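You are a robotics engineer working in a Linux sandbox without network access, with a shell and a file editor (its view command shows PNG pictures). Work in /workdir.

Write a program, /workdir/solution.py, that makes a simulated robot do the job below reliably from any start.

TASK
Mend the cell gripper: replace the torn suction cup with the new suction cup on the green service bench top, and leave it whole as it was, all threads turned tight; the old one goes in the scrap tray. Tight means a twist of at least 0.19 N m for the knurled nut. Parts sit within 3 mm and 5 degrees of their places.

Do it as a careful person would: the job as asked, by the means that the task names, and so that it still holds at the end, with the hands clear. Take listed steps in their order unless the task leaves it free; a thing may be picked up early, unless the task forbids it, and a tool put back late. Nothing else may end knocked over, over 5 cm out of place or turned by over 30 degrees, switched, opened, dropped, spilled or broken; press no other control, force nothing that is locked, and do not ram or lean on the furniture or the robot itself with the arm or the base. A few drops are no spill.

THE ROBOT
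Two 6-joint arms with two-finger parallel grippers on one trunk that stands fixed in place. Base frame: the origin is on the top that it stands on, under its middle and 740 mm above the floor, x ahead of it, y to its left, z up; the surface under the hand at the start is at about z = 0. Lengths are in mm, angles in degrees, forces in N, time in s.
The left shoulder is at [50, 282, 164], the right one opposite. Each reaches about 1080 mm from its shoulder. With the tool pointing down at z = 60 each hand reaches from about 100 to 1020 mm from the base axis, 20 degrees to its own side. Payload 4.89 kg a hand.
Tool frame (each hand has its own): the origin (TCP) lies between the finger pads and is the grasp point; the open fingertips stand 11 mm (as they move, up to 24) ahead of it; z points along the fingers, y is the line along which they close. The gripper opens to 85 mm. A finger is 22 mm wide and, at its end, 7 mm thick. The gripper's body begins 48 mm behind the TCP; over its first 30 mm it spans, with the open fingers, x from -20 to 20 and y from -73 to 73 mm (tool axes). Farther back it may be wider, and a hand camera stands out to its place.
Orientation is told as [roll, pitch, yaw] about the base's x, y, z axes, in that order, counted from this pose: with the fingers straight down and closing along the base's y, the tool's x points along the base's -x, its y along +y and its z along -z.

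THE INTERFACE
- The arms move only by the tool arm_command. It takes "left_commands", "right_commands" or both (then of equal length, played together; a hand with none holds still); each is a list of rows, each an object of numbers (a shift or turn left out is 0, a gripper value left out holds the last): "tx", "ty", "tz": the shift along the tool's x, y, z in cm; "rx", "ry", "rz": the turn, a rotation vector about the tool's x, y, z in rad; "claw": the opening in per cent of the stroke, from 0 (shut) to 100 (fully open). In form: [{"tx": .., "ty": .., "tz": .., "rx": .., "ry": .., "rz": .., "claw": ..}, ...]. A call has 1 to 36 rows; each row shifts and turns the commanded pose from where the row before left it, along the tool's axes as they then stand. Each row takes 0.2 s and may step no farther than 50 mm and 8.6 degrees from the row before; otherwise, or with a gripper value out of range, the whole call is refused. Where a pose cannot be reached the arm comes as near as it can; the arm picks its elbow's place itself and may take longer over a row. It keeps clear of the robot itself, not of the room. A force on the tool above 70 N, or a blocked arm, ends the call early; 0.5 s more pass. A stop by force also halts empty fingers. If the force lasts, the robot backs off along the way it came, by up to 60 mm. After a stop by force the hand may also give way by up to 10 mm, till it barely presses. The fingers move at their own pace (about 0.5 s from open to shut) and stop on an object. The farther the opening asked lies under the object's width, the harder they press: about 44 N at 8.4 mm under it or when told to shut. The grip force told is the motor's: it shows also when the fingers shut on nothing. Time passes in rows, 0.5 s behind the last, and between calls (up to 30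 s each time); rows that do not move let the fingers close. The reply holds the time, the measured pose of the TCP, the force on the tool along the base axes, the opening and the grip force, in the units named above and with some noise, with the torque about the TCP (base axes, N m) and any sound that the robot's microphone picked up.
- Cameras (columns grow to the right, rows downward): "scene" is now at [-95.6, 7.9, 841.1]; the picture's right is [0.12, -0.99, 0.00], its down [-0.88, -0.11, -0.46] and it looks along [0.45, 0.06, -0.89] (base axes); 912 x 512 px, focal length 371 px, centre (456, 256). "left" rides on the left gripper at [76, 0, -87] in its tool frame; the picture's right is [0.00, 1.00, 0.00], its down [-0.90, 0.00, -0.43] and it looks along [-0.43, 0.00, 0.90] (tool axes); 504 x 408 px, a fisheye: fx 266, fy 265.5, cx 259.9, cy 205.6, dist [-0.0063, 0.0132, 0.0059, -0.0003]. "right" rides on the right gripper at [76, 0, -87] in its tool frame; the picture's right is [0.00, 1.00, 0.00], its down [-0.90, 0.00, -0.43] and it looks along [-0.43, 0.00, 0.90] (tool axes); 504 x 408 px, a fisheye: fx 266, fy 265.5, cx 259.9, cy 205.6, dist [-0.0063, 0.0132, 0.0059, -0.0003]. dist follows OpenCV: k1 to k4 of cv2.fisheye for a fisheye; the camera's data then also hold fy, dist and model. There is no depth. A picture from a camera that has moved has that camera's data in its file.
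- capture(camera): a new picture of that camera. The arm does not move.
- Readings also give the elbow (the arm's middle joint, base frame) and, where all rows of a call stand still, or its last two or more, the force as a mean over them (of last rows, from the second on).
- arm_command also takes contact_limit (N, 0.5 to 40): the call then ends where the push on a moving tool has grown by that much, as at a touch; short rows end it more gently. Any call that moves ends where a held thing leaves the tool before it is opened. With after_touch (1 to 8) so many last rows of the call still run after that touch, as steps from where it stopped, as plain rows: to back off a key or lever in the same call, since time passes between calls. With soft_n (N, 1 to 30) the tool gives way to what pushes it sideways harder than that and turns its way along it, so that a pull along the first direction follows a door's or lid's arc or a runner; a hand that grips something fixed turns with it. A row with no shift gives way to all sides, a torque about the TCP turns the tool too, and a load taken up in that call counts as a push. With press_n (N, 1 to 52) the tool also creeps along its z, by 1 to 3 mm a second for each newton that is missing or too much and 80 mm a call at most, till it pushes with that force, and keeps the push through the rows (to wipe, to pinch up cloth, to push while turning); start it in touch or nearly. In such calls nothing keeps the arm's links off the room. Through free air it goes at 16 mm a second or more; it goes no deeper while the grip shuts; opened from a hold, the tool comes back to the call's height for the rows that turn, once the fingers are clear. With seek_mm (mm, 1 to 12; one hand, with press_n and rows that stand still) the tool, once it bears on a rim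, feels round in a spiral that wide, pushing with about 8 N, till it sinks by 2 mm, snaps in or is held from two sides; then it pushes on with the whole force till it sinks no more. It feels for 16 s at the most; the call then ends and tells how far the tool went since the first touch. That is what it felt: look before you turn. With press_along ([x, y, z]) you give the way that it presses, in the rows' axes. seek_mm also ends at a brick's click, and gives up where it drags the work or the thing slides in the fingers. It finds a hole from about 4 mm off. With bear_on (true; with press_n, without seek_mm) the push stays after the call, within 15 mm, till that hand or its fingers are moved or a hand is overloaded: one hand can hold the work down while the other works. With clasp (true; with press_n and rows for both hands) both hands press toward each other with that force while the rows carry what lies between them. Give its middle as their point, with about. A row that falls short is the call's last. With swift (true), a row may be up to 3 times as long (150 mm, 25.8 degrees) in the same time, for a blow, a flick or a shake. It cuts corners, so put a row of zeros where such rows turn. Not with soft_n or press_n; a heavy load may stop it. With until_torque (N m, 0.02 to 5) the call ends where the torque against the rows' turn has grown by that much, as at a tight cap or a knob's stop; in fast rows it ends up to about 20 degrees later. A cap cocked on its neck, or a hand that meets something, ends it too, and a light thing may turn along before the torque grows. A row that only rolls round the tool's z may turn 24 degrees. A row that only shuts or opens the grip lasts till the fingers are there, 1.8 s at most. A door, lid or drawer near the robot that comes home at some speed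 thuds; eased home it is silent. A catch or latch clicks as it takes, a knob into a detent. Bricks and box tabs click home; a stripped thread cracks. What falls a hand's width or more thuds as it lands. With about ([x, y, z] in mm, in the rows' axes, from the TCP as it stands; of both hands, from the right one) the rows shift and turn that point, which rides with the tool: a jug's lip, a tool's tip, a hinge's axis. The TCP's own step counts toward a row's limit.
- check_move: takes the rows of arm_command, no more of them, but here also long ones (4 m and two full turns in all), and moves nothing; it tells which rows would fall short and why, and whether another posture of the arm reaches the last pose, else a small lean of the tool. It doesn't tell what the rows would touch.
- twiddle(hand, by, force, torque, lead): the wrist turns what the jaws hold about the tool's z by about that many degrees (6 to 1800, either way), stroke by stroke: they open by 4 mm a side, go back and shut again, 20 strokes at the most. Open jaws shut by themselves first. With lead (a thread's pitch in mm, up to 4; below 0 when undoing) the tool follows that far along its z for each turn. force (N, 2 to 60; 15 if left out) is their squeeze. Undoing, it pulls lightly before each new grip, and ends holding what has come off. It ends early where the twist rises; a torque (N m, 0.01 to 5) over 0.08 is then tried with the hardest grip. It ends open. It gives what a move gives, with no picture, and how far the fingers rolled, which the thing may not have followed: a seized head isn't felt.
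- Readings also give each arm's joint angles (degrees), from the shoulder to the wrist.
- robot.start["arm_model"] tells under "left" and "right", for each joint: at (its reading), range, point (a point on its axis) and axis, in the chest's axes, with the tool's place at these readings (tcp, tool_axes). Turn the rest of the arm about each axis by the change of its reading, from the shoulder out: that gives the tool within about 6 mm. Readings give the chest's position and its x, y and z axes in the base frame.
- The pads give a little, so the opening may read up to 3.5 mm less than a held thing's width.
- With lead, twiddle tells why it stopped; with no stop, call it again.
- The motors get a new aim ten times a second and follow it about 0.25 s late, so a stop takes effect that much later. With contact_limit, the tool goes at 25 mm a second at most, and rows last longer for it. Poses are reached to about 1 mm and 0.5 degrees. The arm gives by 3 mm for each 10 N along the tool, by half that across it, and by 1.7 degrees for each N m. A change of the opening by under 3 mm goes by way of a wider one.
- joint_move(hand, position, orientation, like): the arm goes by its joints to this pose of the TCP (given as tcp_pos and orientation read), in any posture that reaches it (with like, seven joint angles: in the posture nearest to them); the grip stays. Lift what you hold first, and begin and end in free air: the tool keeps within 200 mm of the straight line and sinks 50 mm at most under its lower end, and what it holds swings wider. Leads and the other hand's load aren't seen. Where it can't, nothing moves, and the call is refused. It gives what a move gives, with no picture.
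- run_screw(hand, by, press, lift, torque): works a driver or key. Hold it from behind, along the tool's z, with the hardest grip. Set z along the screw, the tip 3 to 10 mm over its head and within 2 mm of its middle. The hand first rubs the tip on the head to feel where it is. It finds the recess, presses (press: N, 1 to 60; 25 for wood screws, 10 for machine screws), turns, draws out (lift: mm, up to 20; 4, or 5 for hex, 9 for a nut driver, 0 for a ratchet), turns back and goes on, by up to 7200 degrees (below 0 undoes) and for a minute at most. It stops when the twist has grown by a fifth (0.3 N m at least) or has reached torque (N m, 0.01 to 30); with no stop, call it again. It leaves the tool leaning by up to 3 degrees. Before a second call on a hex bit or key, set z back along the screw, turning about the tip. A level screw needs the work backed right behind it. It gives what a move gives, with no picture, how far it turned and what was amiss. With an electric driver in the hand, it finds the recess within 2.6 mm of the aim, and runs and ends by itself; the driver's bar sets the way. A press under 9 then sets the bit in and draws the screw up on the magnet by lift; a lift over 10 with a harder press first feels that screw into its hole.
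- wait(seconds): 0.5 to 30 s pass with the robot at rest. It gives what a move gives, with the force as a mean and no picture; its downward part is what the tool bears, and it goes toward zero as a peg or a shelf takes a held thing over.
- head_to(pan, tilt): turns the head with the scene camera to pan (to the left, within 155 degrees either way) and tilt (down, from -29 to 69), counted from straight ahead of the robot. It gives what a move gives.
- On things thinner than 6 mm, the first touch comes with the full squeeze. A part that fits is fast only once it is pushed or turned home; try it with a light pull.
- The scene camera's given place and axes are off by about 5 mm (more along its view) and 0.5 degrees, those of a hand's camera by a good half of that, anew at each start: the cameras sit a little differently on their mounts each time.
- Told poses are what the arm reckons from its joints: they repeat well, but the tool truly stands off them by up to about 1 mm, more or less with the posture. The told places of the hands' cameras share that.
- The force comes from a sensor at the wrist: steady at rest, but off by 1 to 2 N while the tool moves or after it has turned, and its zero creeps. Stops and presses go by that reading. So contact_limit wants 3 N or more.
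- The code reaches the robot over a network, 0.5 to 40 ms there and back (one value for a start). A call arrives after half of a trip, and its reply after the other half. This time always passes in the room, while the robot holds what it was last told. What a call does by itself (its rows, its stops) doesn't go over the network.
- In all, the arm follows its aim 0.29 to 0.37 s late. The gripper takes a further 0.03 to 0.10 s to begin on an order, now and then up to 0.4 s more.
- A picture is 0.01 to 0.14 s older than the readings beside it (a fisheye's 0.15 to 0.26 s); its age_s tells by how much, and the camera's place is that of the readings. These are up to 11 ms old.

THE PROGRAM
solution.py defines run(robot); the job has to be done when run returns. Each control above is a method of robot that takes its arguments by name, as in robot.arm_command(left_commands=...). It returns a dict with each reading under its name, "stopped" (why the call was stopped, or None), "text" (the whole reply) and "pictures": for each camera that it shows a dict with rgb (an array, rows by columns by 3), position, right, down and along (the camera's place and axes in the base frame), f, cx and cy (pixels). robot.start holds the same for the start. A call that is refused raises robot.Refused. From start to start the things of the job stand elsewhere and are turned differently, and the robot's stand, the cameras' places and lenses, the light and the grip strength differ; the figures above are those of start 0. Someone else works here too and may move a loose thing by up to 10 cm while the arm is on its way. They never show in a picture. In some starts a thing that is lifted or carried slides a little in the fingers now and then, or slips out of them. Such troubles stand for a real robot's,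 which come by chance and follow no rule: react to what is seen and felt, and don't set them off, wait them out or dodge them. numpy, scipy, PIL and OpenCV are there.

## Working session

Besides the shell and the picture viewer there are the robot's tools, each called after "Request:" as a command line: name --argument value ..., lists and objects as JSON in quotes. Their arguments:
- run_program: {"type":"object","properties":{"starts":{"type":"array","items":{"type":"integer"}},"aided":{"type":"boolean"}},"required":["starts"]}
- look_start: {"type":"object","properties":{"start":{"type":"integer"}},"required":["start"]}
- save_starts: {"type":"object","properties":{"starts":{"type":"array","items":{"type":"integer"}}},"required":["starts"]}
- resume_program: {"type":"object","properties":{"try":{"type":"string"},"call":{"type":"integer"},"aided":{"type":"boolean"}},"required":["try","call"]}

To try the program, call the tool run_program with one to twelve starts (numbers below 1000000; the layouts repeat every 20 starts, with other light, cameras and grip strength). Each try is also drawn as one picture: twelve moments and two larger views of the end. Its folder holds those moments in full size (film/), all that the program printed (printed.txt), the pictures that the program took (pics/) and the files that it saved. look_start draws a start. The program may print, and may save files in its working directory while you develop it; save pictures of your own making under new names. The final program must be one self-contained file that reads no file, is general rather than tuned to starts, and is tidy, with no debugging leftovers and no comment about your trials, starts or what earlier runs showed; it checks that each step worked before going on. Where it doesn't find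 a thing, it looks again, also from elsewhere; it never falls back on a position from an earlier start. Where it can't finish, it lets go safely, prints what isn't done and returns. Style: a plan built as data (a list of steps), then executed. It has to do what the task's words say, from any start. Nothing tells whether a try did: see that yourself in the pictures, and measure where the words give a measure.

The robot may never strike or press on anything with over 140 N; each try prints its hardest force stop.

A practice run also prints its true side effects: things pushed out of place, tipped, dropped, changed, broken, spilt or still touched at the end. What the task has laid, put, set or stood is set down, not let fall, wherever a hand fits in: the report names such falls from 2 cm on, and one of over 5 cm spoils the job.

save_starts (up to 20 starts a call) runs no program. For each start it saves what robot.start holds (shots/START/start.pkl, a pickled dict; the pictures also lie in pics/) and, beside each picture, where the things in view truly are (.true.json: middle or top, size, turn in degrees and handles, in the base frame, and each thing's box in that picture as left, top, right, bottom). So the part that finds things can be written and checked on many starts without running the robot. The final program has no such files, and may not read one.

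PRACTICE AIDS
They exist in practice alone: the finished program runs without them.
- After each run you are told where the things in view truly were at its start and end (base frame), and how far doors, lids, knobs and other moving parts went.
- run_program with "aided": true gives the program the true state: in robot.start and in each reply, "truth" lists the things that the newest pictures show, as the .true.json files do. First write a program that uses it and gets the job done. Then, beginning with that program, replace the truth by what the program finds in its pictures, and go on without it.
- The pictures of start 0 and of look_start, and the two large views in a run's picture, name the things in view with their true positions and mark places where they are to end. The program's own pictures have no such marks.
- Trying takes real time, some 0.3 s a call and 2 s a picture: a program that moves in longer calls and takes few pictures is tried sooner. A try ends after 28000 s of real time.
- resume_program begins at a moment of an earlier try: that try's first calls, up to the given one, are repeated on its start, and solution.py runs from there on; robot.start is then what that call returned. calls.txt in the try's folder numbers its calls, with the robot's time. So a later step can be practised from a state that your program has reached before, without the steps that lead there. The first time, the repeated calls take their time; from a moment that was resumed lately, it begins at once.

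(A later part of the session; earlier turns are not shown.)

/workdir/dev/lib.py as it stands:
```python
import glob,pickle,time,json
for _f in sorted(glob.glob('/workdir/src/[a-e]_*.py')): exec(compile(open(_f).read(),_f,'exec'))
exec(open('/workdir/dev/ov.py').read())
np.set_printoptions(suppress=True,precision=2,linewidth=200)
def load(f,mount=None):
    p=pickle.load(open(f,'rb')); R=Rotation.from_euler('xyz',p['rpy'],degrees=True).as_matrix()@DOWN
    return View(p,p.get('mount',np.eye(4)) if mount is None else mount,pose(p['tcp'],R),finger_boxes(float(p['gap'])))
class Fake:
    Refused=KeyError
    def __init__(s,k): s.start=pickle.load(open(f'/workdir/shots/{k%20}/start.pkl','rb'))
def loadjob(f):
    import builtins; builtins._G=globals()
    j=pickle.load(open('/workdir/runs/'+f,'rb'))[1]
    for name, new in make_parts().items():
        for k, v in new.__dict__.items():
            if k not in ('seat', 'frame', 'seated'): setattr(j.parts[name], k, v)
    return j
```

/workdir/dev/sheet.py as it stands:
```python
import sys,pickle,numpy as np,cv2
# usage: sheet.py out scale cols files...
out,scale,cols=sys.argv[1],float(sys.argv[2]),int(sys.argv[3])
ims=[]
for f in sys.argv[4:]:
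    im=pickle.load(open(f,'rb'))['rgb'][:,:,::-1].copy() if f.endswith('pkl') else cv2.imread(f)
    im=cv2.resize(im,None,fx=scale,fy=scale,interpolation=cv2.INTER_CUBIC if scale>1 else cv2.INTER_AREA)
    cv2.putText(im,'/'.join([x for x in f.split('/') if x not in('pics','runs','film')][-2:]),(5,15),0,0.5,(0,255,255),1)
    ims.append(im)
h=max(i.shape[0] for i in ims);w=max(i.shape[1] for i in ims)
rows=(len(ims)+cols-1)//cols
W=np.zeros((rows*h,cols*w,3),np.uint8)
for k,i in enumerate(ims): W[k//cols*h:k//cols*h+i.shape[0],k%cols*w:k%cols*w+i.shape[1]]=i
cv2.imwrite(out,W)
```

Request:
run_program --starts '[1100,1101,1102,1103,1104,1105,1106,1107,1108,1109]'

```text
start 1100: the program ran to its end; ended at 532 s after 405 calls; force stops 0; side effects: none; picture: runs/068_start1100/film.png
truly, at the start (base frame, mm): suction cup middle [368.0, 59.0, 90.0], turned -90.0 degrees; suction cup middle [368.0, 80.0, 90.0], turned -90.0 degrees; suction cup middle [263.0, -11.0, 26.0], turned -177.0 degrees; suction cup middle [368.0, -37.0, 90.0], turned -90.0 degrees; retaining plate middle [368.0, 21.0, 98.0], turned -90.0 degrees; knurled nut middle [368.0, 21.0, 115.0], turned -90.0 degrees; torn suction cup middle [368.0, -17.0, 90.0], turned -90.0 degrees; grip scrap top [379.0, -137.0, 4.0], turned -99.0 degrees; scrap tray middle [379.0, -137.0, 18.0], turned -99.0 degrees
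truly, at the end (base frame, mm): suction cup middle [368.0, 59.0, 90.0], turned -90.0 degrees; suction cup middle [368.0, 79.0, 90.0], turned -90.0 degrees; suction cup middle [368.0, -17.0, 90.0], turned -177.0 degrees; suction cup middle [368.0, -38.0, 90.0], turned -90.0 degrees; retaining plate middle [369.0, 21.0, 98.0], turned -90.0 degrees; knurled nut middle [368.0, 21.0, 115.0], turned -112.0 degrees; torn suction cup middle [380.0, -138.0, 30.0], turned -89.0 degrees; grip scrap top [379.0, -137.0, 4.0], turned -99.0 degrees; scrap tray middle [379.0, -137.0, 18.0], turned -99.0 degrees
The nut is tight at 0.31 N m.
The cell gripper is mended.

start 1101: the program ran to its end; ended at 543 s after 412 calls; force stops 0; side effects: none; picture: runs/068_start1101/film.png
truly, at the start (base frame, mm): suction cup middle [318.0, 9.0, 90.0], turned -90.0 degrees; suction cup middle [318.0, 30.0, 90.0], turned -90.0 degrees; suction cup middle [419.0, 74.0, 26.0], turned 137.0 degrees; suction cup middle [318.0, -87.0, 90.0], turned -90.0 degrees; retaining plate middle [318.0, -29.0, 98.0], turned -90.0 degrees; knurled nut middle [318.0, -29.0, 115.0], turned -90.0 degrees; torn suction cup middle [318.0, -67.0, 90.0], turned -90.0 degrees; grip scrap top [358.0, -178.0, 4.0], turned 106.0 degrees; scrap tray middle [358.0, -178.0, 18.0], turned 106.0 degrees
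truly, at the end (base frame, mm): suction cup middle [318.0, 9.0, 90.0], turned -90.0 degrees; suction cup middle [318.0, 29.0, 90.0], turned -90.0 degrees; suction cup middle [318.0, -67.0, 90.0], turned 105.0 degrees; suction cup middle [318.0, -88.0, 90.0], turned -90.0 degrees; retaining plate middle [318.0, -29.0, 98.0], turned -90.0 degrees; knurled nut middle [318.0, -29.0, 115.0], turned -145.0 degrees; torn suction cup middle [359.0, -178.0, 30.0], turned -85.0 degrees; grip scrap top [358.0, -178.0, 4.0], turned 106.0 degrees; scrap tray middle [358.0, -178.0, 18.0], turned 106.0 degrees
The nut is tight at 0.32 N m.
The cell gripper is mended.

start 1102: the program ran to its end; ended at 576 s after 439 calls; force stops 0; side effects: none; picture: runs/068_start1102/film.png
truly, at the start (base frame, mm): suction cup middle [268.0, 9.0, 90.0], turned -90.0 degrees; suction cup middle [268.0, 30.0, 90.0], turned -90.0 degrees; suction cup middle [306.0, 134.0, 26.0], turned 30.0 degrees; suction cup middle [268.0, -87.0, 90.0], turned -90.0 degrees; retaining plate middle [268.0, -29.0, 98.0], turned -90.0 degrees; knurled nut middle [268.0, -29.0, 115.0], turned -90.0 degrees; torn suction cup middle [268.0, -67.0, 90.0], turned -90.0 degrees; grip scrap top [267.0, -185.0, 4.0], turned 17.0 degrees
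truly, at the end (base frame, mm): suction cup middle [268.0, 9.0, 90.0], turned -90.0 degrees; suction cup middle [268.0, 30.0, 90.0], turned -90.0 degrees; suction cup middle [268.0, -67.0, 90.0], turned -50.0 degrees; suction cup middle [268.0, -88.0, 90.0], turned -90.0 degrees; retaining plate middle [268.0, -29.0, 98.0], turned -90.0 degrees; knurled nut middle [268.0, -29.0, 115.0], turned -98.0 degrees; torn suction cup middle [268.0, -186.0, 30.0], turned -92.0 degrees; grip scrap top [267.0, -185.0, 4.0], turned 17.0 degrees; scrap tray middle [267.0, -185.0, 18.0], turned 17.0 degrees
put the retaining plate back: the plate slipped out of the fingers
The nut is tight at 0.35 N m.
The cell gripper is mended.

start 1103: the program ran to its end; ended at 577 s after 413 calls; force stops 0; side effects: none; picture: runs/068_start1103/film.png
truly, at the start (base frame, mm): suction cup middle [318.0, 59.0, 90.0], turned -90.0 degrees; suction cup middle [318.0, 80.0, 90.0], turned -90.0 degrees; suction cup middle [448.0, 38.0, 26.0], turned 108.0 degrees; suction cup middle [318.0, -37.0, 90.0], turned -90.0 degrees; retaining plate middle [318.0, 21.0, 98.0], turned -90.0 degrees; knurled nut middle [318.0, 21.0, 115.0], turned -90.0 degrees; torn suction cup middle [318.0, -17.0, 90.0], turned -90.0 degrees; grip scrap top [318.0, -169.0, 4.0], turned -90.0 degrees; scrap tray middle [318.0, -169.0, 18.0], turned -90.0 degrees
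truly, at the end (base frame, mm): suction cup middle [318.0, 59.0, 90.0], turned -90.0 degrees; suction cup middle [318.0, 80.0, 90.0], turned -90.0 degrees; suction cup middle [318.0, -18.0, 90.0], turned 76.0 degrees; suction cup middle [318.0, -38.0, 90.0], turned -90.0 degrees; retaining plate middle [319.0, 21.0, 98.0], turned -90.0 degrees; knurled nut middle [318.0, 21.0, 115.0], turned -115.0 degrees; torn suction cup middle [319.0, -170.0, 30.0], turned -100.0 degrees; grip scrap top [318.0, -169.0, 4.0], turned -90.0 degrees; scrap tray middle [318.0, -169.0, 18.0], turned -90.0 degrees
The nut is tight at 0.32 N m.
The cell gripper is mended.

start 1104: the program ran to its end; ended at 556 s after 412 calls; force stops 0; side effects: none; picture: runs/068_start1104/film.png
truly, at the start (base frame, mm): suction cup middle [368.0, 59.0, 90.0], turned -90.0 degrees; suction cup middle [368.0, 80.0, 90.0], turned -90.0 degrees; suction cup middle [282.0, 74.0, 26.0], turned 28.0 degrees; suction cup middle [368.0, -37.0, 90.0], turned -90.0 degrees; retaining plate middle [368.0, 21.0, 98.0], turned -90.0 degrees; knurled nut middle [368.0, 21.0, 115.0], turned -90.0 degrees; torn suction cup middle [368.0, -17.0, 90.0], turned -90.0 degrees; grip scrap top [326.0, -102.0, 4.0], turned 180.0 degrees; scrap tray middle [326.0, -102.0, 18.0], turned 180.0 degrees
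truly, at the end (base frame, mm): suction cup middle [368.0, 59.0, 90.0], turned -90.0 degrees; suction cup middle [368.0, 80.0, 90.0], turned -90.0 degrees; suction cup middle [369.0, -17.0, 90.0], turned 56.0 degrees; suction cup middle [368.0, -37.0, 90.0], turned -90.0 degrees; retaining plate middle [368.0, 22.0, 98.0], turned -90.0 degrees; knurled nut middle [368.0, 21.0, 115.0], turned -99.0 degrees; torn suction cup middle [328.0, -103.0, 30.0], turned -90.0 degrees; grip scrap top [326.0, -102.0, 4.0], turned 180.0 degrees; scrap tray middle [326.0, -102.0, 18.0], turned 180.0 degrees
The nut is tight at 0.31 N m.
The cell gripper is mended.

start 1105: the program ran to its end; ended at 566 s after 426 calls; force stops 0; side effects: none; picture: runs/068_start1105/film.png
truly, at the start (base frame, mm): suction cup middle [368.0, 59.0, 90.0], turned -90.0 degrees; suction cup middle [368.0, 80.0, 90.0], turned -90.0 degrees; suction cup middle [218.0, 79.0, 26.0], turned -66.0 degrees; suction cup middle [368.0, -37.0, 90.0], turned -90.0 degrees; retaining plate middle [368.0, 21.0, 98.0], turned -90.0 degrees; knurled nut middle [368.0, 21.0, 115.0], turned -90.0 degrees; torn suction cup middle [368.0, -17.0, 90.0], turned -90.0 degrees; grip scrap top [317.0, -115.0, 4.0], turned 153.0 degrees; scrap tray middle [317.0, -115.0, 18.0], turned 153.0 degrees
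truly, at the end (base frame, mm): suction cup middle [368.0, 59.0, 90.0], turned -90.0 degrees; suction cup middle [368.0, 79.0, 90.0], turned -90.0 degrees; suction cup middle [369.0, -17.0, 90.0], turned -65.0 degrees; suction cup middle [368.0, -38.0, 90.0], turned -90.0 degrees; retaining plate middle [368.0, 21.0, 98.0], turned -90.0 degrees; knurled nut middle [368.0, 21.0, 115.0], turned -138.0 degrees; torn suction cup middle [318.0, -116.0, 30.0], turned -96.0 degrees; grip scrap top [317.0, -115.0, 4.0], turned 153.0 degrees; scrap tray middle [317.0, -115.0, 18.0], turned 153.0 degrees
The nut is tight at 0.34 N m.
The cell gripper is mended.

start 1106: the program ran to its end; ended at 599 s after 443 calls; force stops 0; side effects: none; picture: runs/068_start1106/film.png
truly, at the start (base frame, mm): suction cup middle [318.0, 59.0, 90.0], turned -90.0 degrees; suction cup middle [318.0, 80.0, 90.0], turned -90.0 degrees; suction cup middle [254.0, 25.0, 26.0], turned -126.0 degrees; suction cup middle [318.0, -37.0, 90.0], turned -90.0 degrees; retaining plate middle [318.0, 21.0, 98.0], turned -90.0 degrees; knurled nut middle [318.0, 21.0, 115.0], turned -90.0 degrees; torn suction cup middle [318.0, -17.0, 90.0], turned -90.0 degrees; grip scrap top [308.0, -126.0, 4.0], turned -14.0 degrees; scrap tray middle [308.0, -126.0, 18.0], turned -14.0 degrees
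truly, at the end (base frame, mm): suction cup middle [318.0, 59.0, 90.0], turned -90.0 degrees; suction cup middle [318.0, 79.0, 90.0], turned -90.0 degrees; suction cup middle [318.0, -17.0, 90.0], turned -66.0 degrees; suction cup middle [318.0, -38.0, 90.0], turned -90.0 degrees; retaining plate middle [317.0, 21.0, 98.0], turned -90.0 degrees; knurled nut middle [318.0, 21.0, 115.0], turned -113.0 degrees; torn suction cup middle [308.0, -127.0, 30.0], turned -104.0 degrees; grip scrap top [308.0, -126.0, 4.0], turned -14.0 degrees; scrap tray middle [308.0, -126.0, 18.0], turned -14.0 degrees
set the nut aside: the nut slipped out of the fingers
put the retaining plate back: the plate is no longer where it was seen
The nut is tight at 0.32 N m.
The cell gripper is mended.

start 1107: the program ran to its end; ended at 545 s after 401 calls; force stops 0; side effects: none; picture: runs/068_start1107/film.png
truly, at the start (base frame, mm): suction cup middle [268.0, 59.0, 90.0], turned -90.0 degrees; suction cup middle [268.0, 80.0, 90.0], turned -90.0 degrees; suction cup middle [184.0, 142.0, 26.0], turned -42.0 degrees; suction cup middle [268.0, -37.0, 90.0], turned -90.0 degrees; retaining plate middle [268.0, 21.0, 98.0], turned -90.0 degrees; knurled nut middle [268.0, 21.0, 115.0], turned -90.0 degrees; torn suction cup middle [268.0, -17.0, 90.0], turned -90.0 degrees; grip scrap top [268.0, -169.0, 4.0], turned -90.0 degrees; scrap tray middle [268.0, -169.0, 18.0], turned -90.0 degrees
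truly, at the end (base frame, mm): suction cup middle [268.0, 59.0, 90.0], turned -90.0 degrees; suction cup middle [268.0, 79.0, 90.0], turned -90.0 degrees; suction cup middle [268.0, -17.0, 90.0], turned -71.0 degrees; suction cup middle [268.0, -38.0, 90.0], turned -90.0 degrees; retaining plate middle [267.0, 21.0, 98.0], turned -90.0 degrees; knurled nut middle [268.0, 21.0, 115.0], turned -52.0 degrees; torn suction cup middle [269.0, -169.0, 30.0], turned -100.0 degrees; grip scrap top [268.0, -169.0, 4.0], turned -90.0 degrees; scrap tray middle [268.0, -169.0, 18.0], turned -90.0 degrees
The nut is tight at 0.31 N m.
The cell gripper is mended.

start 1108: the program ran to its end; ended at 552 s after 407 calls; force stops 0; side effects: none; picture: runs/068_start1108/film.png
truly, at the start (base frame, mm): suction cup middle [418.0, 59.0, 90.0], turned -90.0 degrees; suction cup middle [418.0, 80.0, 90.0], turned -90.0 degrees; suction cup middle [341.0, 24.0, 26.0], turned -46.0 degrees; suction cup middle [418.0, -37.0, 90.0], turned -90.0 degrees; retaining plate middle [418.0, 21.0, 98.0], turned -90.0 degrees; knurled nut middle [418.0, 21.0, 115.0], turned -90.0 degrees; torn suction cup middle [418.0, -17.0, 90.0], turned -90.0 degrees; grip scrap top [418.0, -169.0, 4.0], turned -90.0 degrees; scrap tray middle [418.0, -169.0, 18.0], turned -90.0 degrees
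truly, at the end (base frame, mm): suction cup middle [418.0, 59.0, 90.0], turned -90.0 degrees; suction cup middle [418.0, 79.0, 90.0], turned -90.0 degrees; suction cup middle [418.0, -17.0, 90.0], turned -15.0 degrees; suction cup middle [418.0, -38.0, 90.0], turned -90.0 degrees; retaining plate middle [418.0, 21.0, 98.0], turned -90.0 degrees; knurled nut middle [418.0, 21.0, 115.0], turned -112.0 degrees; torn suction cup middle [419.0, -170.0, 30.0], turned -100.0 degrees; grip scrap top [418.0, -169.0, 4.0], turned -90.0 degrees; scrap tray middle [418.0, -169.0, 18.0], turned -90.0 degrees
The nut is tight at 0.33 N m.
The cell gripper is mended.

start 1109: the program ran to its end; ended at 566 s after 417 calls; force stops 0; side effects: none; picture: runs/068_start1109/film.png
truly, at the start (base frame, mm): suction cup middle [418.0, 59.0, 90.0], turned -90.0 degrees; suction cup middle [418.0, 80.0, 90.0], turned -90.0 degrees; suction cup middle [510.0, 65.0, 26.0], turned 90.0 degrees; suction cup middle [418.0, -37.0, 90.0], turned -90.0 degrees; retaining plate middle [418.0, 21.0, 98.0], turned -90.0 degrees; knurled nut middle [418.0, 21.0, 115.0], turned -90.0 degrees; torn suction cup middle [418.0, -17.0, 90.0], turned -90.0 degrees; grip scrap top [459.0, -123.0, 4.0], turned 96.0 degrees; scrap tray middle [459.0, -123.0, 18.0], turned 96.0 degrees
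truly, at the end (base frame, mm): suction cup middle [418.0, 59.0, 90.0], turned -90.0 degrees; suction cup middle [418.0, 79.0, 90.0], turned -90.0 degrees; suction cup middle [418.0, -17.0, 90.0], turned 151.0 degrees; suction cup middle [418.0, -37.0, 90.0], turned -90.0 degrees; retaining plate middle [418.0, 21.0, 98.0], turned -90.0 degrees; knurled nut middle [418.0, 21.0, 115.0], turned -90.0 degrees; torn suction cup middle [460.0, -124.0, 30.0], turned -103.0 degrees; grip scrap top [459.0, -123.0, 4.0], turned 96.0 degrees; scrap tray middle [459.0, -123.0, 18.0], turned 96.0 degrees
The nut is tight at 0.30 N m.
The cell gripper is mended.
```

Request:
run_program --starts '[1110,1111,1112,1113,1114,1115,1116,1117,1118,1119]'

```text
start 1110: the program ran to its end; ended at 652 s after 482 calls; force stops 0; side effects: none; picture: runs/069_start1110/film.png
truly, at the start (base frame, mm): suction cup middle [418.0, 59.0, 90.0], turned -90.0 degrees; suction cup middle [418.0, 80.0, 90.0], turned -90.0 degrees; suction cup middle [278.0, 103.0, 26.0], turned -21.0 degrees; suction cup middle [418.0, -37.0, 90.0], turned -90.0 degrees; retaining plate middle [418.0, 21.0, 98.0], turned -90.0 degrees; knurled nut middle [418.0, 21.0, 115.0], turned -90.0 degrees; torn suction cup middle [418.0, -17.0, 90.0], turned -90.0 degrees; grip scrap top [458.0, -101.0, 4.0], turned -179.0 degrees; scrap tray middle [458.0, -101.0, 18.0], turned -179.0 degrees
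truly, at the end (base frame, mm): suction cup middle [418.0, 59.0, 90.0], turned -90.0 degrees; suction cup middle [418.0, 80.0, 90.0], turned -90.0 degrees; suction cup middle [418.0, -17.0, 90.0], turned -32.0 degrees; suction cup middle [418.0, -38.0, 90.0], turned -90.0 degrees; retaining plate middle [418.0, 22.0, 98.0], turned -90.0 degrees; knurled nut middle [418.0, 21.0, 115.0], turned -121.0 degrees; torn suction cup middle [460.0, -101.0, 30.0], turned -89.0 degrees; grip scrap top [458.0, -101.0, 4.0], turned -179.0 degrees; scrap tray middle [458.0, -101.0, 18.0], turned -179.0 degrees
set the retaining plate aside: the plate slipped out of the fingers
set the retaining plate aside: the plate does not lift freely
The nut is tight at 0.30 N m.
The cell gripper is mended.

start 1111: the program ran to its end; ended at 634 s after 471 calls; force stops 0; side effects: none; picture: runs/069_start1111/film.png
truly, at the start (base frame, mm): suction cup middle [418.0, 59.0, 90.0], turned -90.0 degrees; suction cup middle [418.0, 80.0, 90.0], turned -90.0 degrees; suction cup middle [316.0, -42.0, 26.0], turned 140.0 degrees; suction cup middle [418.0, -37.0, 90.0], turned -90.0 degrees; retaining plate middle [418.0, 21.0, 98.0], turned -90.0 degrees; knurled nut middle [418.0, 21.0, 115.0], turned -90.0 degrees; torn suction cup middle [418.0, -17.0, 90.0], turned -90.0 degrees; grip scrap top [418.0, -169.0, 4.0], turned -90.0 degrees; scrap tray middle [418.0, -169.0, 18.0], turned -90.0 degrees
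truly, at the end (base frame, mm): suction cup middle [418.0, 59.0, 90.0], turned -90.0 degrees; suction cup middle [418.0, 79.0, 90.0], turned -90.0 degrees; suction cup middle [418.0, -17.0, 90.0], turned 140.0 degrees; suction cup middle [418.0, -38.0, 90.0], turned -90.0 degrees; retaining plate middle [418.0, 21.0, 98.0], turned -90.0 degrees; knurled nut middle [418.0, 21.0, 115.0], turned -117.0 degrees; torn suction cup middle [419.0, -169.0, 30.0], turned -100.0 degrees; grip scrap top [418.0, -169.0, 4.0], turned -90.0 degrees; scrap tray middle [418.0, -169.0, 18.0], turned -90.0 degrees
put the retaining plate back: the plate is no longer where it was seen
The nut is tight at 0.36 N m.
The cell gripper is mended.

start 1112: the program ran to its end; ended at 570 s after 406 calls; force stops 0; side effects: none; picture: runs/069_start1112/film.png
truly, at the start (base frame, mm): suction cup middle [268.0, 9.0, 90.0], turned -90.0 degrees; suction cup middle [268.0, 30.0, 90.0], turned -90.0 degrees; suction cup middle [369.0, 40.0, 26.0], turned 92.0 degrees; suction cup middle [268.0, -87.0, 90.0], turned -90.0 degrees; retaining plate middle [268.0, -29.0, 98.0], turned -90.0 degrees; knurled nut middle [268.0, -29.0, 115.0], turned -90.0 degrees; torn suction cup middle [268.0, -67.0, 90.0], turned -90.0 degrees; grip scrap top [268.0, -219.0, 4.0], turned -90.0 degrees
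truly, at the end (base frame, mm): suction cup middle [268.0, 9.0, 90.0], turned -90.0 degrees; suction cup middle [268.0, 30.0, 90.0], turned -90.0 degrees; suction cup middle [268.0, -67.0, 90.0], turned 114.0 degrees; suction cup middle [268.0, -88.0, 90.0], turned -90.0 degrees; retaining plate middle [269.0, -29.0, 98.0], turned -90.0 degrees; knurled nut middle [268.0, -29.0, 115.0], turned -55.0 degrees; torn suction cup middle [268.0, -219.0, 30.0], turned -90.0 degrees; grip scrap top [268.0, -219.0, 4.0], turned -90.0 degrees; scrap tray middle [268.0, -219.0, 18.0], turned -90.0 degrees
The nut is tight at 0.31 N m.
The cell gripper is mended.

start 1113: the program ran to its end; ended at 618 s after 442 calls; force stops 0; side effects: none; picture: runs/069_start1113/film.png
truly, at the start (base frame, mm): suction cup middle [368.0, 9.0, 90.0], turned -90.0 degrees; suction cup middle [368.0, 30.0, 90.0], turned -90.0 degrees; suction cup middle [344.0, 166.0, 27.0], turned 140.0 degrees; suction cup middle [368.0, -87.0, 90.0], turned -90.0 degrees; retaining plate middle [368.0, -29.0, 98.0], turned -90.0 degrees; knurled nut middle [368.0, -29.0, 115.0], turned -90.0 degrees; torn suction cup middle [368.0, -67.0, 90.0], turned -90.0 degrees; grip scrap top [368.0, -219.0, 4.0], turned -90.0 degrees; scrap tray middle [368.0, -219.0, 18.0], turned -90.0 degrees
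truly, at the end (base frame, mm): suction cup middle [368.0, 9.0, 90.0], turned -90.0 degrees; suction cup middle [368.0, 29.0, 90.0], turned -90.0 degrees; suction cup middle [369.0, -67.0, 90.0], turned 56.0 degrees; suction cup middle [368.0, -88.0, 90.0], turned -90.0 degrees; retaining plate middle [368.0, -29.0, 98.0], turned -90.0 degrees; knurled nut middle [368.0, -29.0, 115.0], turned -131.0 degrees; torn suction cup middle [369.0, -220.0, 30.0], turned -100.0 degrees; grip scrap top [368.0, -219.0, 4.0], turned -90.0 degrees; scrap tray middle [368.0, -219.0, 18.0], turned -90.0 degrees
The nut is tight at 0.31 N m.
The cell gripper is mended.

start 1114: the program ran to its end; ended at 1646 s after 1414 calls; force stops 0; side effects: none; picture: runs/069_start1114/film.png
truly, at the start (base frame, mm): suction cup middle [318.0, 9.0, 90.0], turned -90.0 degrees; suction cup middle [318.0, 30.0, 90.0], turned -90.0 degrees; suction cup middle [246.0, 88.0, 26.0], turned -140.0 degrees; suction cup middle [318.0, -87.0, 90.0], turned -90.0 degrees; retaining plate middle [318.0, -29.0, 98.0], turned -90.0 degrees; knurled nut middle [318.0, -29.0, 115.0], turned -90.0 degrees; torn suction cup middle [318.0, -67.0, 90.0], turned -90.0 degrees; grip scrap top [361.0, -165.0, 4.0], turned -165.0 degrees; scrap tray middle [361.0, -165.0, 18.0], turned -165.0 degrees
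truly, at the end (base frame, mm): suction cup middle [318.0, 9.0, 90.0], turned -90.0 degrees; suction cup middle [318.0, 29.0, 90.0], turned -90.0 degrees; suction cup middle [257.0, 72.0, 26.0], turned 178.0 degrees; suction cup middle [318.0, -88.0, 90.0], turned -90.0 degrees; retaining plate middle [479.0, -4.0, 10.0], turned -90.0 degrees; knurled nut middle [192.0, -28.0, 8.0], turned -65.0 degrees; torn suction cup middle [363.0, -165.0, 30.0], turned -95.0 degrees; grip scrap top [361.0, -165.0, 4.0], turned -165.0 degrees; scrap tray middle [361.0, -165.0, 18.0], turned -165.0 degrees
seat the new cup: the new cup slipped out of the fingers
seat the new cup: the new cup is nowhere to be seen
seat the new cup: the new cup is nowhere to be seen
seat the new cup: the new cup is nowhere to be seen
seat the new cup: the new cup is nowhere to be seen
seat the new cup: the new cup is nowhere to be seen
seat the new cup: the new cup is nowhere to be seen
seat the new cup: the new cup is nowhere to be seen
seat the new cup: the new cup is nowhere to be seen
seat the new cup: the new cup is nowhere to be seen
Not done: seat the new cup; put the retaining plate back; set the nut on its stud; turn the nut tight; check the finished work

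start 1115: the program ran to its end; ended at 575 s after 410 calls; force stops 0; side effects: none; picture: runs/069_start1115/film.png
truly, at the start (base frame, mm): suction cup middle [268.0, 59.0, 90.0], turned -90.0 degrees; suction cup middle [268.0, 80.0, 90.0], turned -90.0 degrees; suction cup middle [165.0, -38.0, 26.0], turned -149.0 degrees; suction cup middle [268.0, -37.0, 90.0], turned -90.0 degrees; retaining plate middle [268.0, 21.0, 98.0], turned -90.0 degrees; knurled nut middle [268.0, 21.0, 115.0], turned -90.0 degrees; torn suction cup middle [268.0, -17.0, 90.0], turned -90.0 degrees; grip scrap top [253.0, -129.0, 4.0], turned 4.0 degrees; scrap tray middle [253.0, -129.0, 18.0], turned 4.0 degrees
truly, at the end (base frame, mm): suction cup middle [268.0, 59.0, 90.0], turned -90.0 degrees; suction cup middle [268.0, 79.0, 90.0], turned -90.0 degrees; suction cup middle [268.0, -17.0, 90.0], turned 164.0 degrees; suction cup middle [268.0, -38.0, 90.0], turned -90.0 degrees; retaining plate middle [268.0, 21.0, 98.0], turned -90.0 degrees; knurled nut middle [268.0, 21.0, 115.0], turned -70.0 degrees; torn suction cup middle [253.0, -130.0, 30.0], turned -106.0 degrees; grip scrap top [253.0, -129.0, 4.0], turned 4.0 degrees; scrap tray middle [253.0, -129.0, 18.0], turned 4.0 degrees
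The nut is tight at 0.32 N m.
The cell gripper is mended.

start 1116: the program ran to its end; ended at 541 s after 405 calls; force stops 0; side effects: none; picture: runs/069_start1116/film.png
truly, at the start (base frame, mm): suction cup middle [418.0, -41.0, 90.0], turned -90.0 degrees; suction cup middle [418.0, -20.0, 90.0], turned -90.0 degrees; suction cup middle [479.0, -10.0, 26.0], turned 81.0 degrees; suction cup middle [418.0, -137.0, 90.0], turned -90.0 degrees; retaining plate middle [418.0, -79.0, 98.0], turned -90.0 degrees; knurled nut middle [418.0, -79.0, 115.0], turned -90.0 degrees; torn suction cup middle [418.0, -117.0, 90.0], turned -90.0 degrees; grip scrap top [418.0, -269.0, 4.0], turned -90.0 degrees; scrap tray middle [418.0, -269.0, 18.0], turned -90.0 degrees
truly, at the end (base frame, mm): suction cup middle [418.0, -41.0, 90.0], turned -90.0 degrees; suction cup middle [418.0, -20.0, 90.0], turned -90.0 degrees; suction cup middle [418.0, -117.0, 90.0], turned 96.0 degrees; suction cup middle [418.0, -137.0, 90.0], turned -90.0 degrees; retaining plate middle [418.0, -80.0, 98.0], turned -90.0 degrees; knurled nut middle [418.0, -79.0, 115.0], turned -115.0 degrees; torn suction cup middle [419.0, -270.0, 30.0], turned -100.0 degrees; grip scrap top [418.0, -269.0, 4.0], turned -90.0 degrees; scrap tray middle [418.0, -269.0, 18.0], turned -90.0 degrees
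The nut is tight at 0.33 N m.
The cell gripper is mended.

start 1117: the program ran to its end; ended at 599 s after 435 calls; force stops 0; side effects: none; picture: runs/069_start1117/film.png
truly, at the start (base frame, mm): suction cup middle [318.0, 59.0, 90.0], turned -90.0 degrees; suction cup middle [318.0, 80.0, 90.0], turned -90.0 degrees; suction cup middle [234.0, 156.0, 26.0], turned 115.0 degrees; suction cup middle [318.0, -37.0, 90.0], turned -90.0 degrees; retaining plate middle [318.0, 21.0, 98.0], turned -90.0 degrees; knurled nut middle [318.0, 21.0, 115.0], turned -90.0 degrees; torn suction cup middle [318.0, -17.0, 90.0], turned -90.0 degrees; grip scrap top [318.0, -169.0, 4.0], turned -90.0 degrees; scrap tray middle [318.0, -169.0, 18.0], turned -90.0 degrees
truly, at the end (base frame, mm): suction cup middle [318.0, 59.0, 90.0], turned -90.0 degrees; suction cup middle [318.0, 79.0, 90.0], turned -90.0 degrees; suction cup middle [318.0, -17.0, 90.0], turned 77.0 degrees; suction cup middle [318.0, -38.0, 90.0], turned -90.0 degrees; retaining plate middle [319.0, 21.0, 98.0], turned -90.0 degrees; knurled nut middle [318.0, 21.0, 115.0], turned -116.0 degrees; torn suction cup middle [320.0, -170.0, 30.0], turned -100.0 degrees; grip scrap top [318.0, -169.0, 4.0], turned -90.0 degrees; scrap tray middle [318.0, -169.0, 18.0], turned -90.0 degrees
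seat the new cup: the new cup slipped out of the fingers
The nut is tight at 0.31 N m.
The cell gripper is mended.

start 1118: the program ran to its end; ended at 575 s after 424 calls; force stops 0; side effects: none; picture: runs/069_start1118/film.png
truly, at the start (base frame, mm): suction cup middle [368.0, 9.0, 90.0], turned -90.0 degrees; suction cup middle [368.0, 30.0, 90.0], turned -90.0 degrees; suction cup middle [236.0, 108.0, 26.0], turned 47.0 degrees; suction cup middle [368.0, -87.0, 90.0], turned -90.0 degrees; retaining plate middle [368.0, -29.0, 98.0], turned -90.0 degrees; knurled nut middle [368.0, -29.0, 115.0], turned -90.0 degrees; torn suction cup middle [368.0, -67.0, 90.0], turned -90.0 degrees; grip scrap top [368.0, -219.0, 4.0], turned -90.0 degrees; scrap tray middle [368.0, -219.0, 18.0], turned -90.0 degrees
truly, at the end (base frame, mm): suction cup middle [368.0, 9.0, 90.0], turned -90.0 degrees; suction cup middle [368.0, 29.0, 90.0], turned -90.0 degrees; suction cup middle [368.0, -67.0, 90.0], turned 27.0 degrees; suction cup middle [368.0, -88.0, 90.0], turned -90.0 degrees; retaining plate middle [368.0, -29.0, 98.0], turned -90.0 degrees; knurled nut middle [368.0, -29.0, 115.0], turned -105.0 degrees; torn suction cup middle [368.0, -220.0, 30.0], turned -100.0 degrees; grip scrap top [368.0, -219.0, 4.0], turned -90.0 degrees; scrap tray middle [368.0, -219.0, 18.0], turned -90.0 degrees
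The nut is tight at 0.30 N m.
The cell gripper is mended.

start 1119: the program ran to its end; ended at 617 s after 470 calls; force stops 0; side effects: none; picture: runs/069_start1119/film.png
truly, at the start (base frame, mm): suction cup middle [318.0, 59.0, 90.0], turned -90.0 degrees; suction cup middle [318.0, 80.0, 90.0], turned -90.0 degrees; suction cup middle [260.0, -42.0, 26.0], turned -4.0 degrees; suction cup middle [318.0, -37.0, 90.0], turned -90.0 degrees; retaining plate middle [318.0, 21.0, 98.0], turned -90.0 degrees; knurled nut middle [318.0, 21.0, 115.0], turned -90.0 degrees; torn suction cup middle [318.0, -17.0, 90.0], turned -90.0 degrees; grip scrap top [318.0, -169.0, 4.0], turned -90.0 degrees; scrap tray middle [318.0, -169.0, 18.0], turned -90.0 degrees
truly, at the end (base frame, mm): suction cup middle [318.0, 59.0, 90.0], turned -90.0 degrees; suction cup middle [318.0, 80.0, 90.0], turned -90.0 degrees; suction cup middle [318.0, -17.0, 90.0], turned 46.0 degrees; suction cup middle [318.0, -37.0, 90.0], turned -90.0 degrees; retaining plate middle [318.0, 21.0, 98.0], turned -90.0 degrees; knurled nut middle [318.0, 21.0, 115.0], turned -95.0 degrees; torn suction cup middle [320.0, -169.0, 30.0], turned -100.0 degrees; grip scrap top [318.0, -169.0, 4.0], turned -90.0 degrees; scrap tray middle [318.0, -169.0, 18.0], turned -90.0 degrees
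put the retaining plate back: the plate slipped out of the fingers
The nut is tight at 0.34 N m.
The cell gripper is mended.
```

```bash
cd /workdir/runs/069_start1114; ls pics | grep png | head -60 | tr '\n' ' '; grep -n capture calls.txt | head -45 | cut -d: -f2 | sed 's/ s capture//' | tr '\n' ';'; cd pics; F=($(ls *_left.png)); python3 /workdir/dev/sheet.py /tmp/s.png 0.8 4 ${F[@]:24:12}
```

```text
000_left.png 000_right.png 000_scene.png 005_left.png 010_left.png 015_left.png 021_left.png 028_left.png 035_left.png 042_left.png 049_left.png 053_left.png 1002_left.png 1008_left.png 1011_left.png 1016_left.png 1019_left.png 1025_left.png 1029_left.png 1035_left.png 1038_left.png 1043_left.png 1046_left.png 1051_left.png 1054_left.png 1058_left.png 1061_left.png 1067_left.png 1070_left.png 1076_left.png 1079_left.png 1084_left.png 1088_left.png 1094_left.png 1097_left.png 1103_left.png 1106_left.png 1111_left.png 1114_left.png 1119_left.png 1122_left.png 1126_left.png 1129_left.png 1134_left.png 1137_left.png 1142_left.png 1145_left.png 1151_left.png 1154_left.png 1159_left.png 1162_left.png 1168_left.png 1171_left.png 1177_left.png 1180_left.png 1185_left.png 1188_left.png 1193_left.png 1196_left.png 119_left.png 4 5.6;9 10.0;13 12.9;18 17.7;24 22.8;30 27.8;36 32.9;42 40.6;45 42.7;96 149.1;115 183.0;126 196.6;129 198.7;143 222.2;154 236.6;157 238.7;162 243.8;165 245.9;172 261.3;183 275.8;186 277.9;192 286.1;195 288.2;201 296.2;204 298.3;209 305.6;212 308.6;217 317.6;220 319.7;224 329.2;227 331.3;232 338.5;235 340.5;239 344.9;242 347.0;248 355.6;251 357.7;256 366.0;259 368.1;265 375.2;268 377.3;274 383.4;277 385.5;282 393.3;285 395.4;
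```

View /tmp/s.png

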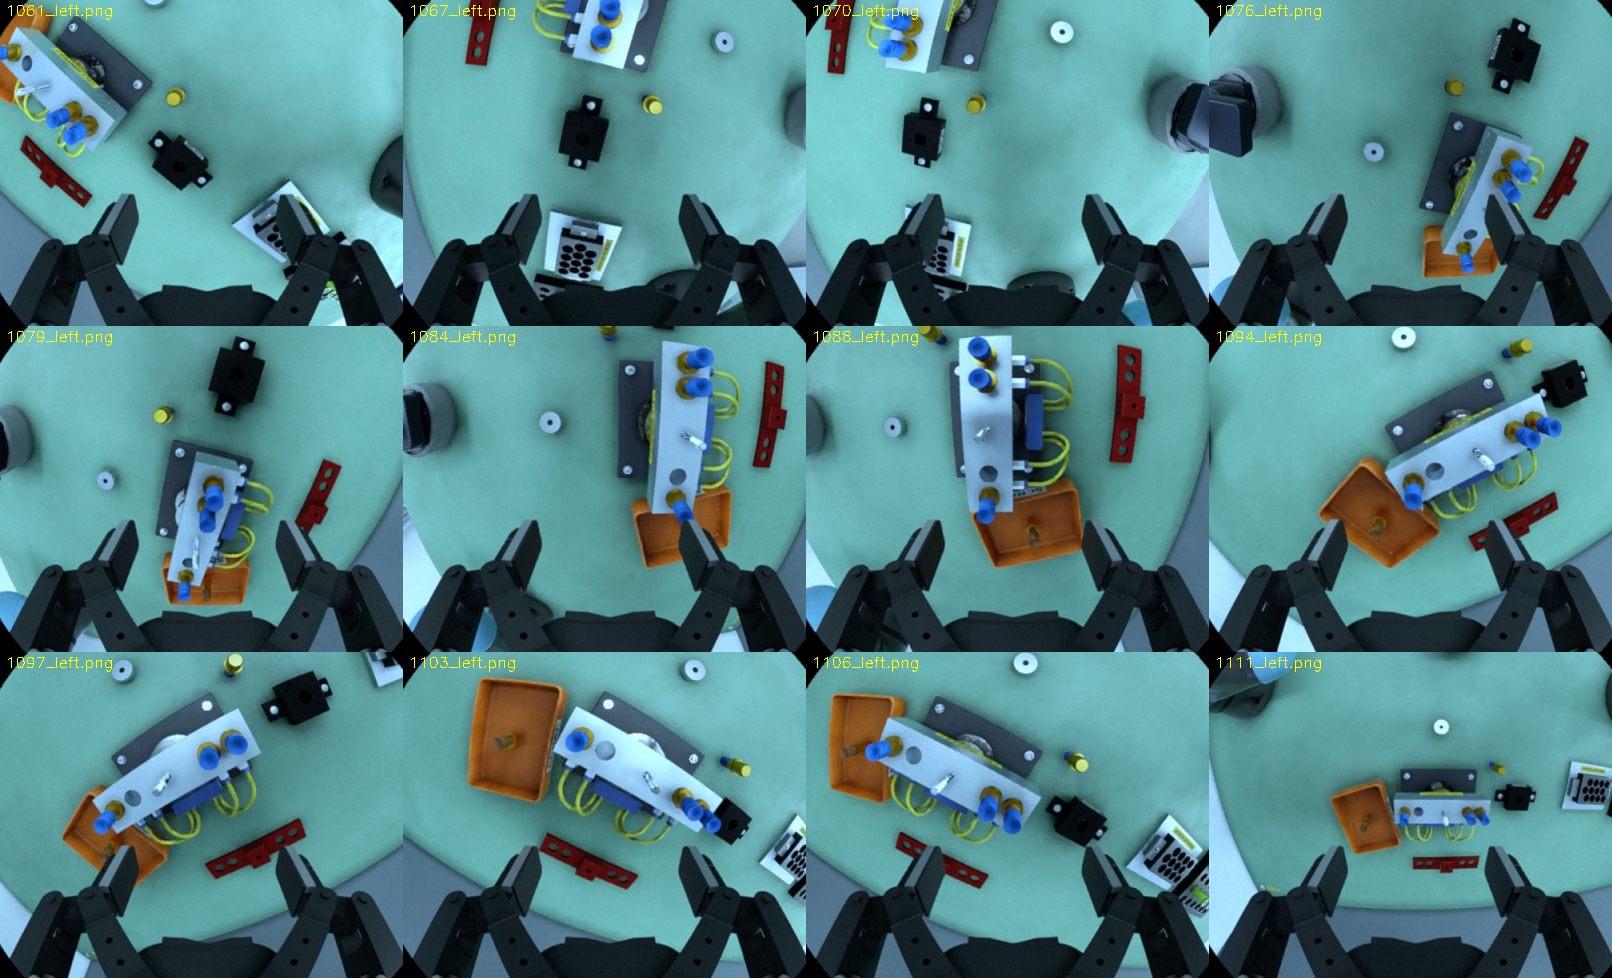

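```bash
cd /workdir; cat dev/t_spot.py; cat dev/t_reg.py; cat dev/inj.py; cat dev/drops.py
```

```text
exec(open('/workdir/dev/lib.py').read())
import sys
from PIL import Image
def loadv(run,n,j):
    p=pickle.load(open(f'/workdir/runs/{run}/v{n:03d}.pkl','rb')); R=Rotation.from_euler('xyz',p['rpy'],degrees=True).as_matrix()@DOWN; t=pose(p['tcp'],R)
    return View(p,p['mount'],t,[(t,finger_boxes(float(p['gap']))),*j.hand.screens])
if __name__=='__main__':
    run,jn,name=sys.argv[1:4]; j=loadjob(f'{run}/job{jn}.pkl'); part=j.parts[name]; part.rests=make_parts()[name].rests; part.patches=make_parts()[name].patches; ims=[]
    _f=fit
    def fit(*a,**k):
        r=_f(*a,**k)
        if r[1]>.4: print('   fit',r[0][:3,3],r[0][:3,2],'%.2f'%r[1],'afloat %.1f'%j.afloat(part,r[0]))
        return r
    for n in map(int,sys.argv[4:]):
        vs=[loadv(run,n,j),loadv(run,n+1,j)]; f=j.spot(part,vs); print(n,None if f is None else (moved(f,26*Z),tilt(f)))
        ims.append(np.hstack([v.picture['rgb'] for v in vs]))
    Image.fromarray(np.vstack(ims)).save('/tmp/s.png')
__name__='x'
exec(open('/workdir/dev/t_spot.py').read())
import re, multiprocessing as mp
NAMES={'nut':'knurled nut','plate':'retaining plate','torn cup':'torn suction cup','new cup':'suction cup','tray':'scrap tray'}
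def one(run):
    rng=np.random.default_rng(0); out=[]; L=open(f'runs/{run}/log.txt').read().split('\n'); saved=None; pics=[]
    first=[l.split()[2] for l in L if 'SAVED' in l and 'unscrew' in l][0]
    for i,l in enumerate(L):
        if 'SAVED' in l: saved=l.split()[2]; early='map_bench' in l
        m=re.search(r'PIC v(\d+)',l)
        if m: pics.append(int(m[1]))
        m=re.search(r'> spot \. (.*) \[2\]',l)
        if not m: continue
        name=m[1]; old=None
        for l2 in L[i+1:]:
            if '< spot' in l2: old=True
            if ' fit ' not in l2: break
        T=[o for o in pickle.load(open(f'runs/{run}/v{pics[-1]:03d}.pkl','rb'))['truth'] or [] if o['name']==NAMES[name] and 'centre' in o]
        res=[]; prev=None
        for stale in (0,1):
            j=loadjob(f'{run}/job{first if early else saved}.pkl'); part=j.parts[name]
            if early: part.frame=None
            if stale:
                if prev is None: break
                part.frame=pose(rng.uniform(3,30)*(prev[:3,0]*(1,1,0) if rng.random()<.5 else bearing(rng.uniform(0,360))))@prev
            C=[np.array(o['centre']) for o in T if not any(np.linalg.norm(moved(j.frame,(x,0,90))-o['centre'])<4 for x in j.sound_cups)]
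            f=prev=j.spot(part,[loadv(run,n,j) for n in pics[-2:]])
            res.append(None if f is None else round(min([np.linalg.norm(moved(f,part.height/2*Z)-c) for c in C] or [999]),1))
        out.append((run,pics[-1],name,old,res))
    return out
runs=[d.split('/')[-1] for p in sys.argv[1:] for d in sorted(glob.glob(f'runs/{p}_*'))]
import os
k=int(os.environ.get('K',0)); n=0
for r in runs[k::2]:
    for o in one(r):
        n+=1
        if bool(o[3])!=(o[4][0] is not None) or any(e is not None and e>3 for e in o[4]) or o[4][1:]==[None]: print(*o[:4],[None if e is None else float(e) for e in o[4]],flush=True)
print('pairs',n)


# dev: forced drops
import os as _os, random as _random
_start = int(_os.getcwd().split('start')[-1]) if 'start' in _os.getcwd() else None
_I = dict(load=None, left=None, rng=None)
def inject(r, name, k):
    j = _S['job']
    if j is None: return
    if _I['rng'] is None:
        _I['rng'] = _random.Random(str(r.start['left_tcp_pos']) + str(r.start['pictures']['scene']['rgb'].sum())); _I['n'] = {}
    rng = _I['rng']; part = j.hand.load
    if part is not _I['load']:
        _I['load'] = part; _I['left'] = None
        if part is not None and _I['n'].get(part.name, 0) < 1 and rng.random() < DROP.get(part.name, 0): _I['left'] = rng.uniform(30, 260)
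    rows = k.get('left_commands')
    if _I['left'] is None or not rows or 'seek_mm' in k: return
    for i, row in enumerate(rows):
        _I['left'] -= 10 * np.linalg.norm([row.get(a, 0) for a in ('tx', 'ty', 'tz')])
        if _I['left'] < 0:
            if i: r.arm_command(**{**k, 'left_commands': rows[:i]})
            k['left_commands'] = rows[i:]
            l = r.arm_command(left_commands=[{'claw': (j.hand.gap + 9) / .85}, {'tz': 0.}, {'tz': 0.}]); r.arm_command(left_commands=[{'claw': 0}])
            log('!! DROP', part.name, l['left_tcp_pos']); _I['left'] = None; _I['n'][part.name] = _I['n'].get(part.name, 0) + 1
            k['left_commands'] = [{'tz': 0.}] if r.wait(seconds=.5)['left_finger_gap'] < 5 else rows[i:]
            return
DROP = {'nut': .8, 'plate': .7, 'torn cup': .3, 'new cup': .8}
import sys,re,glob
key={'nut':'knur','plate':'reta','torn':'torn','new':'suct'}
for d in sorted(glob.glob(f'/workdir/runs/{sys.argv[1]}_*')):
    L=open(d+'/log.txt').read().split('\n'); o=[]
    for i,l in enumerate(L):
        if '!! DROP' in l:
            w=l.split(); n=next((x for x in L[i:] if 'PIC' in x and key[w[3]] in x),'')
            m=re.search(key[w[3]]+'[^;]*',n); o.append(f"{w[0]} {w[3]} z{float(w[-1][:-1]):.0f} -> {m and m.group(0)[5:]}")
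    print(d.split('start')[1],' | '.join(o))
```

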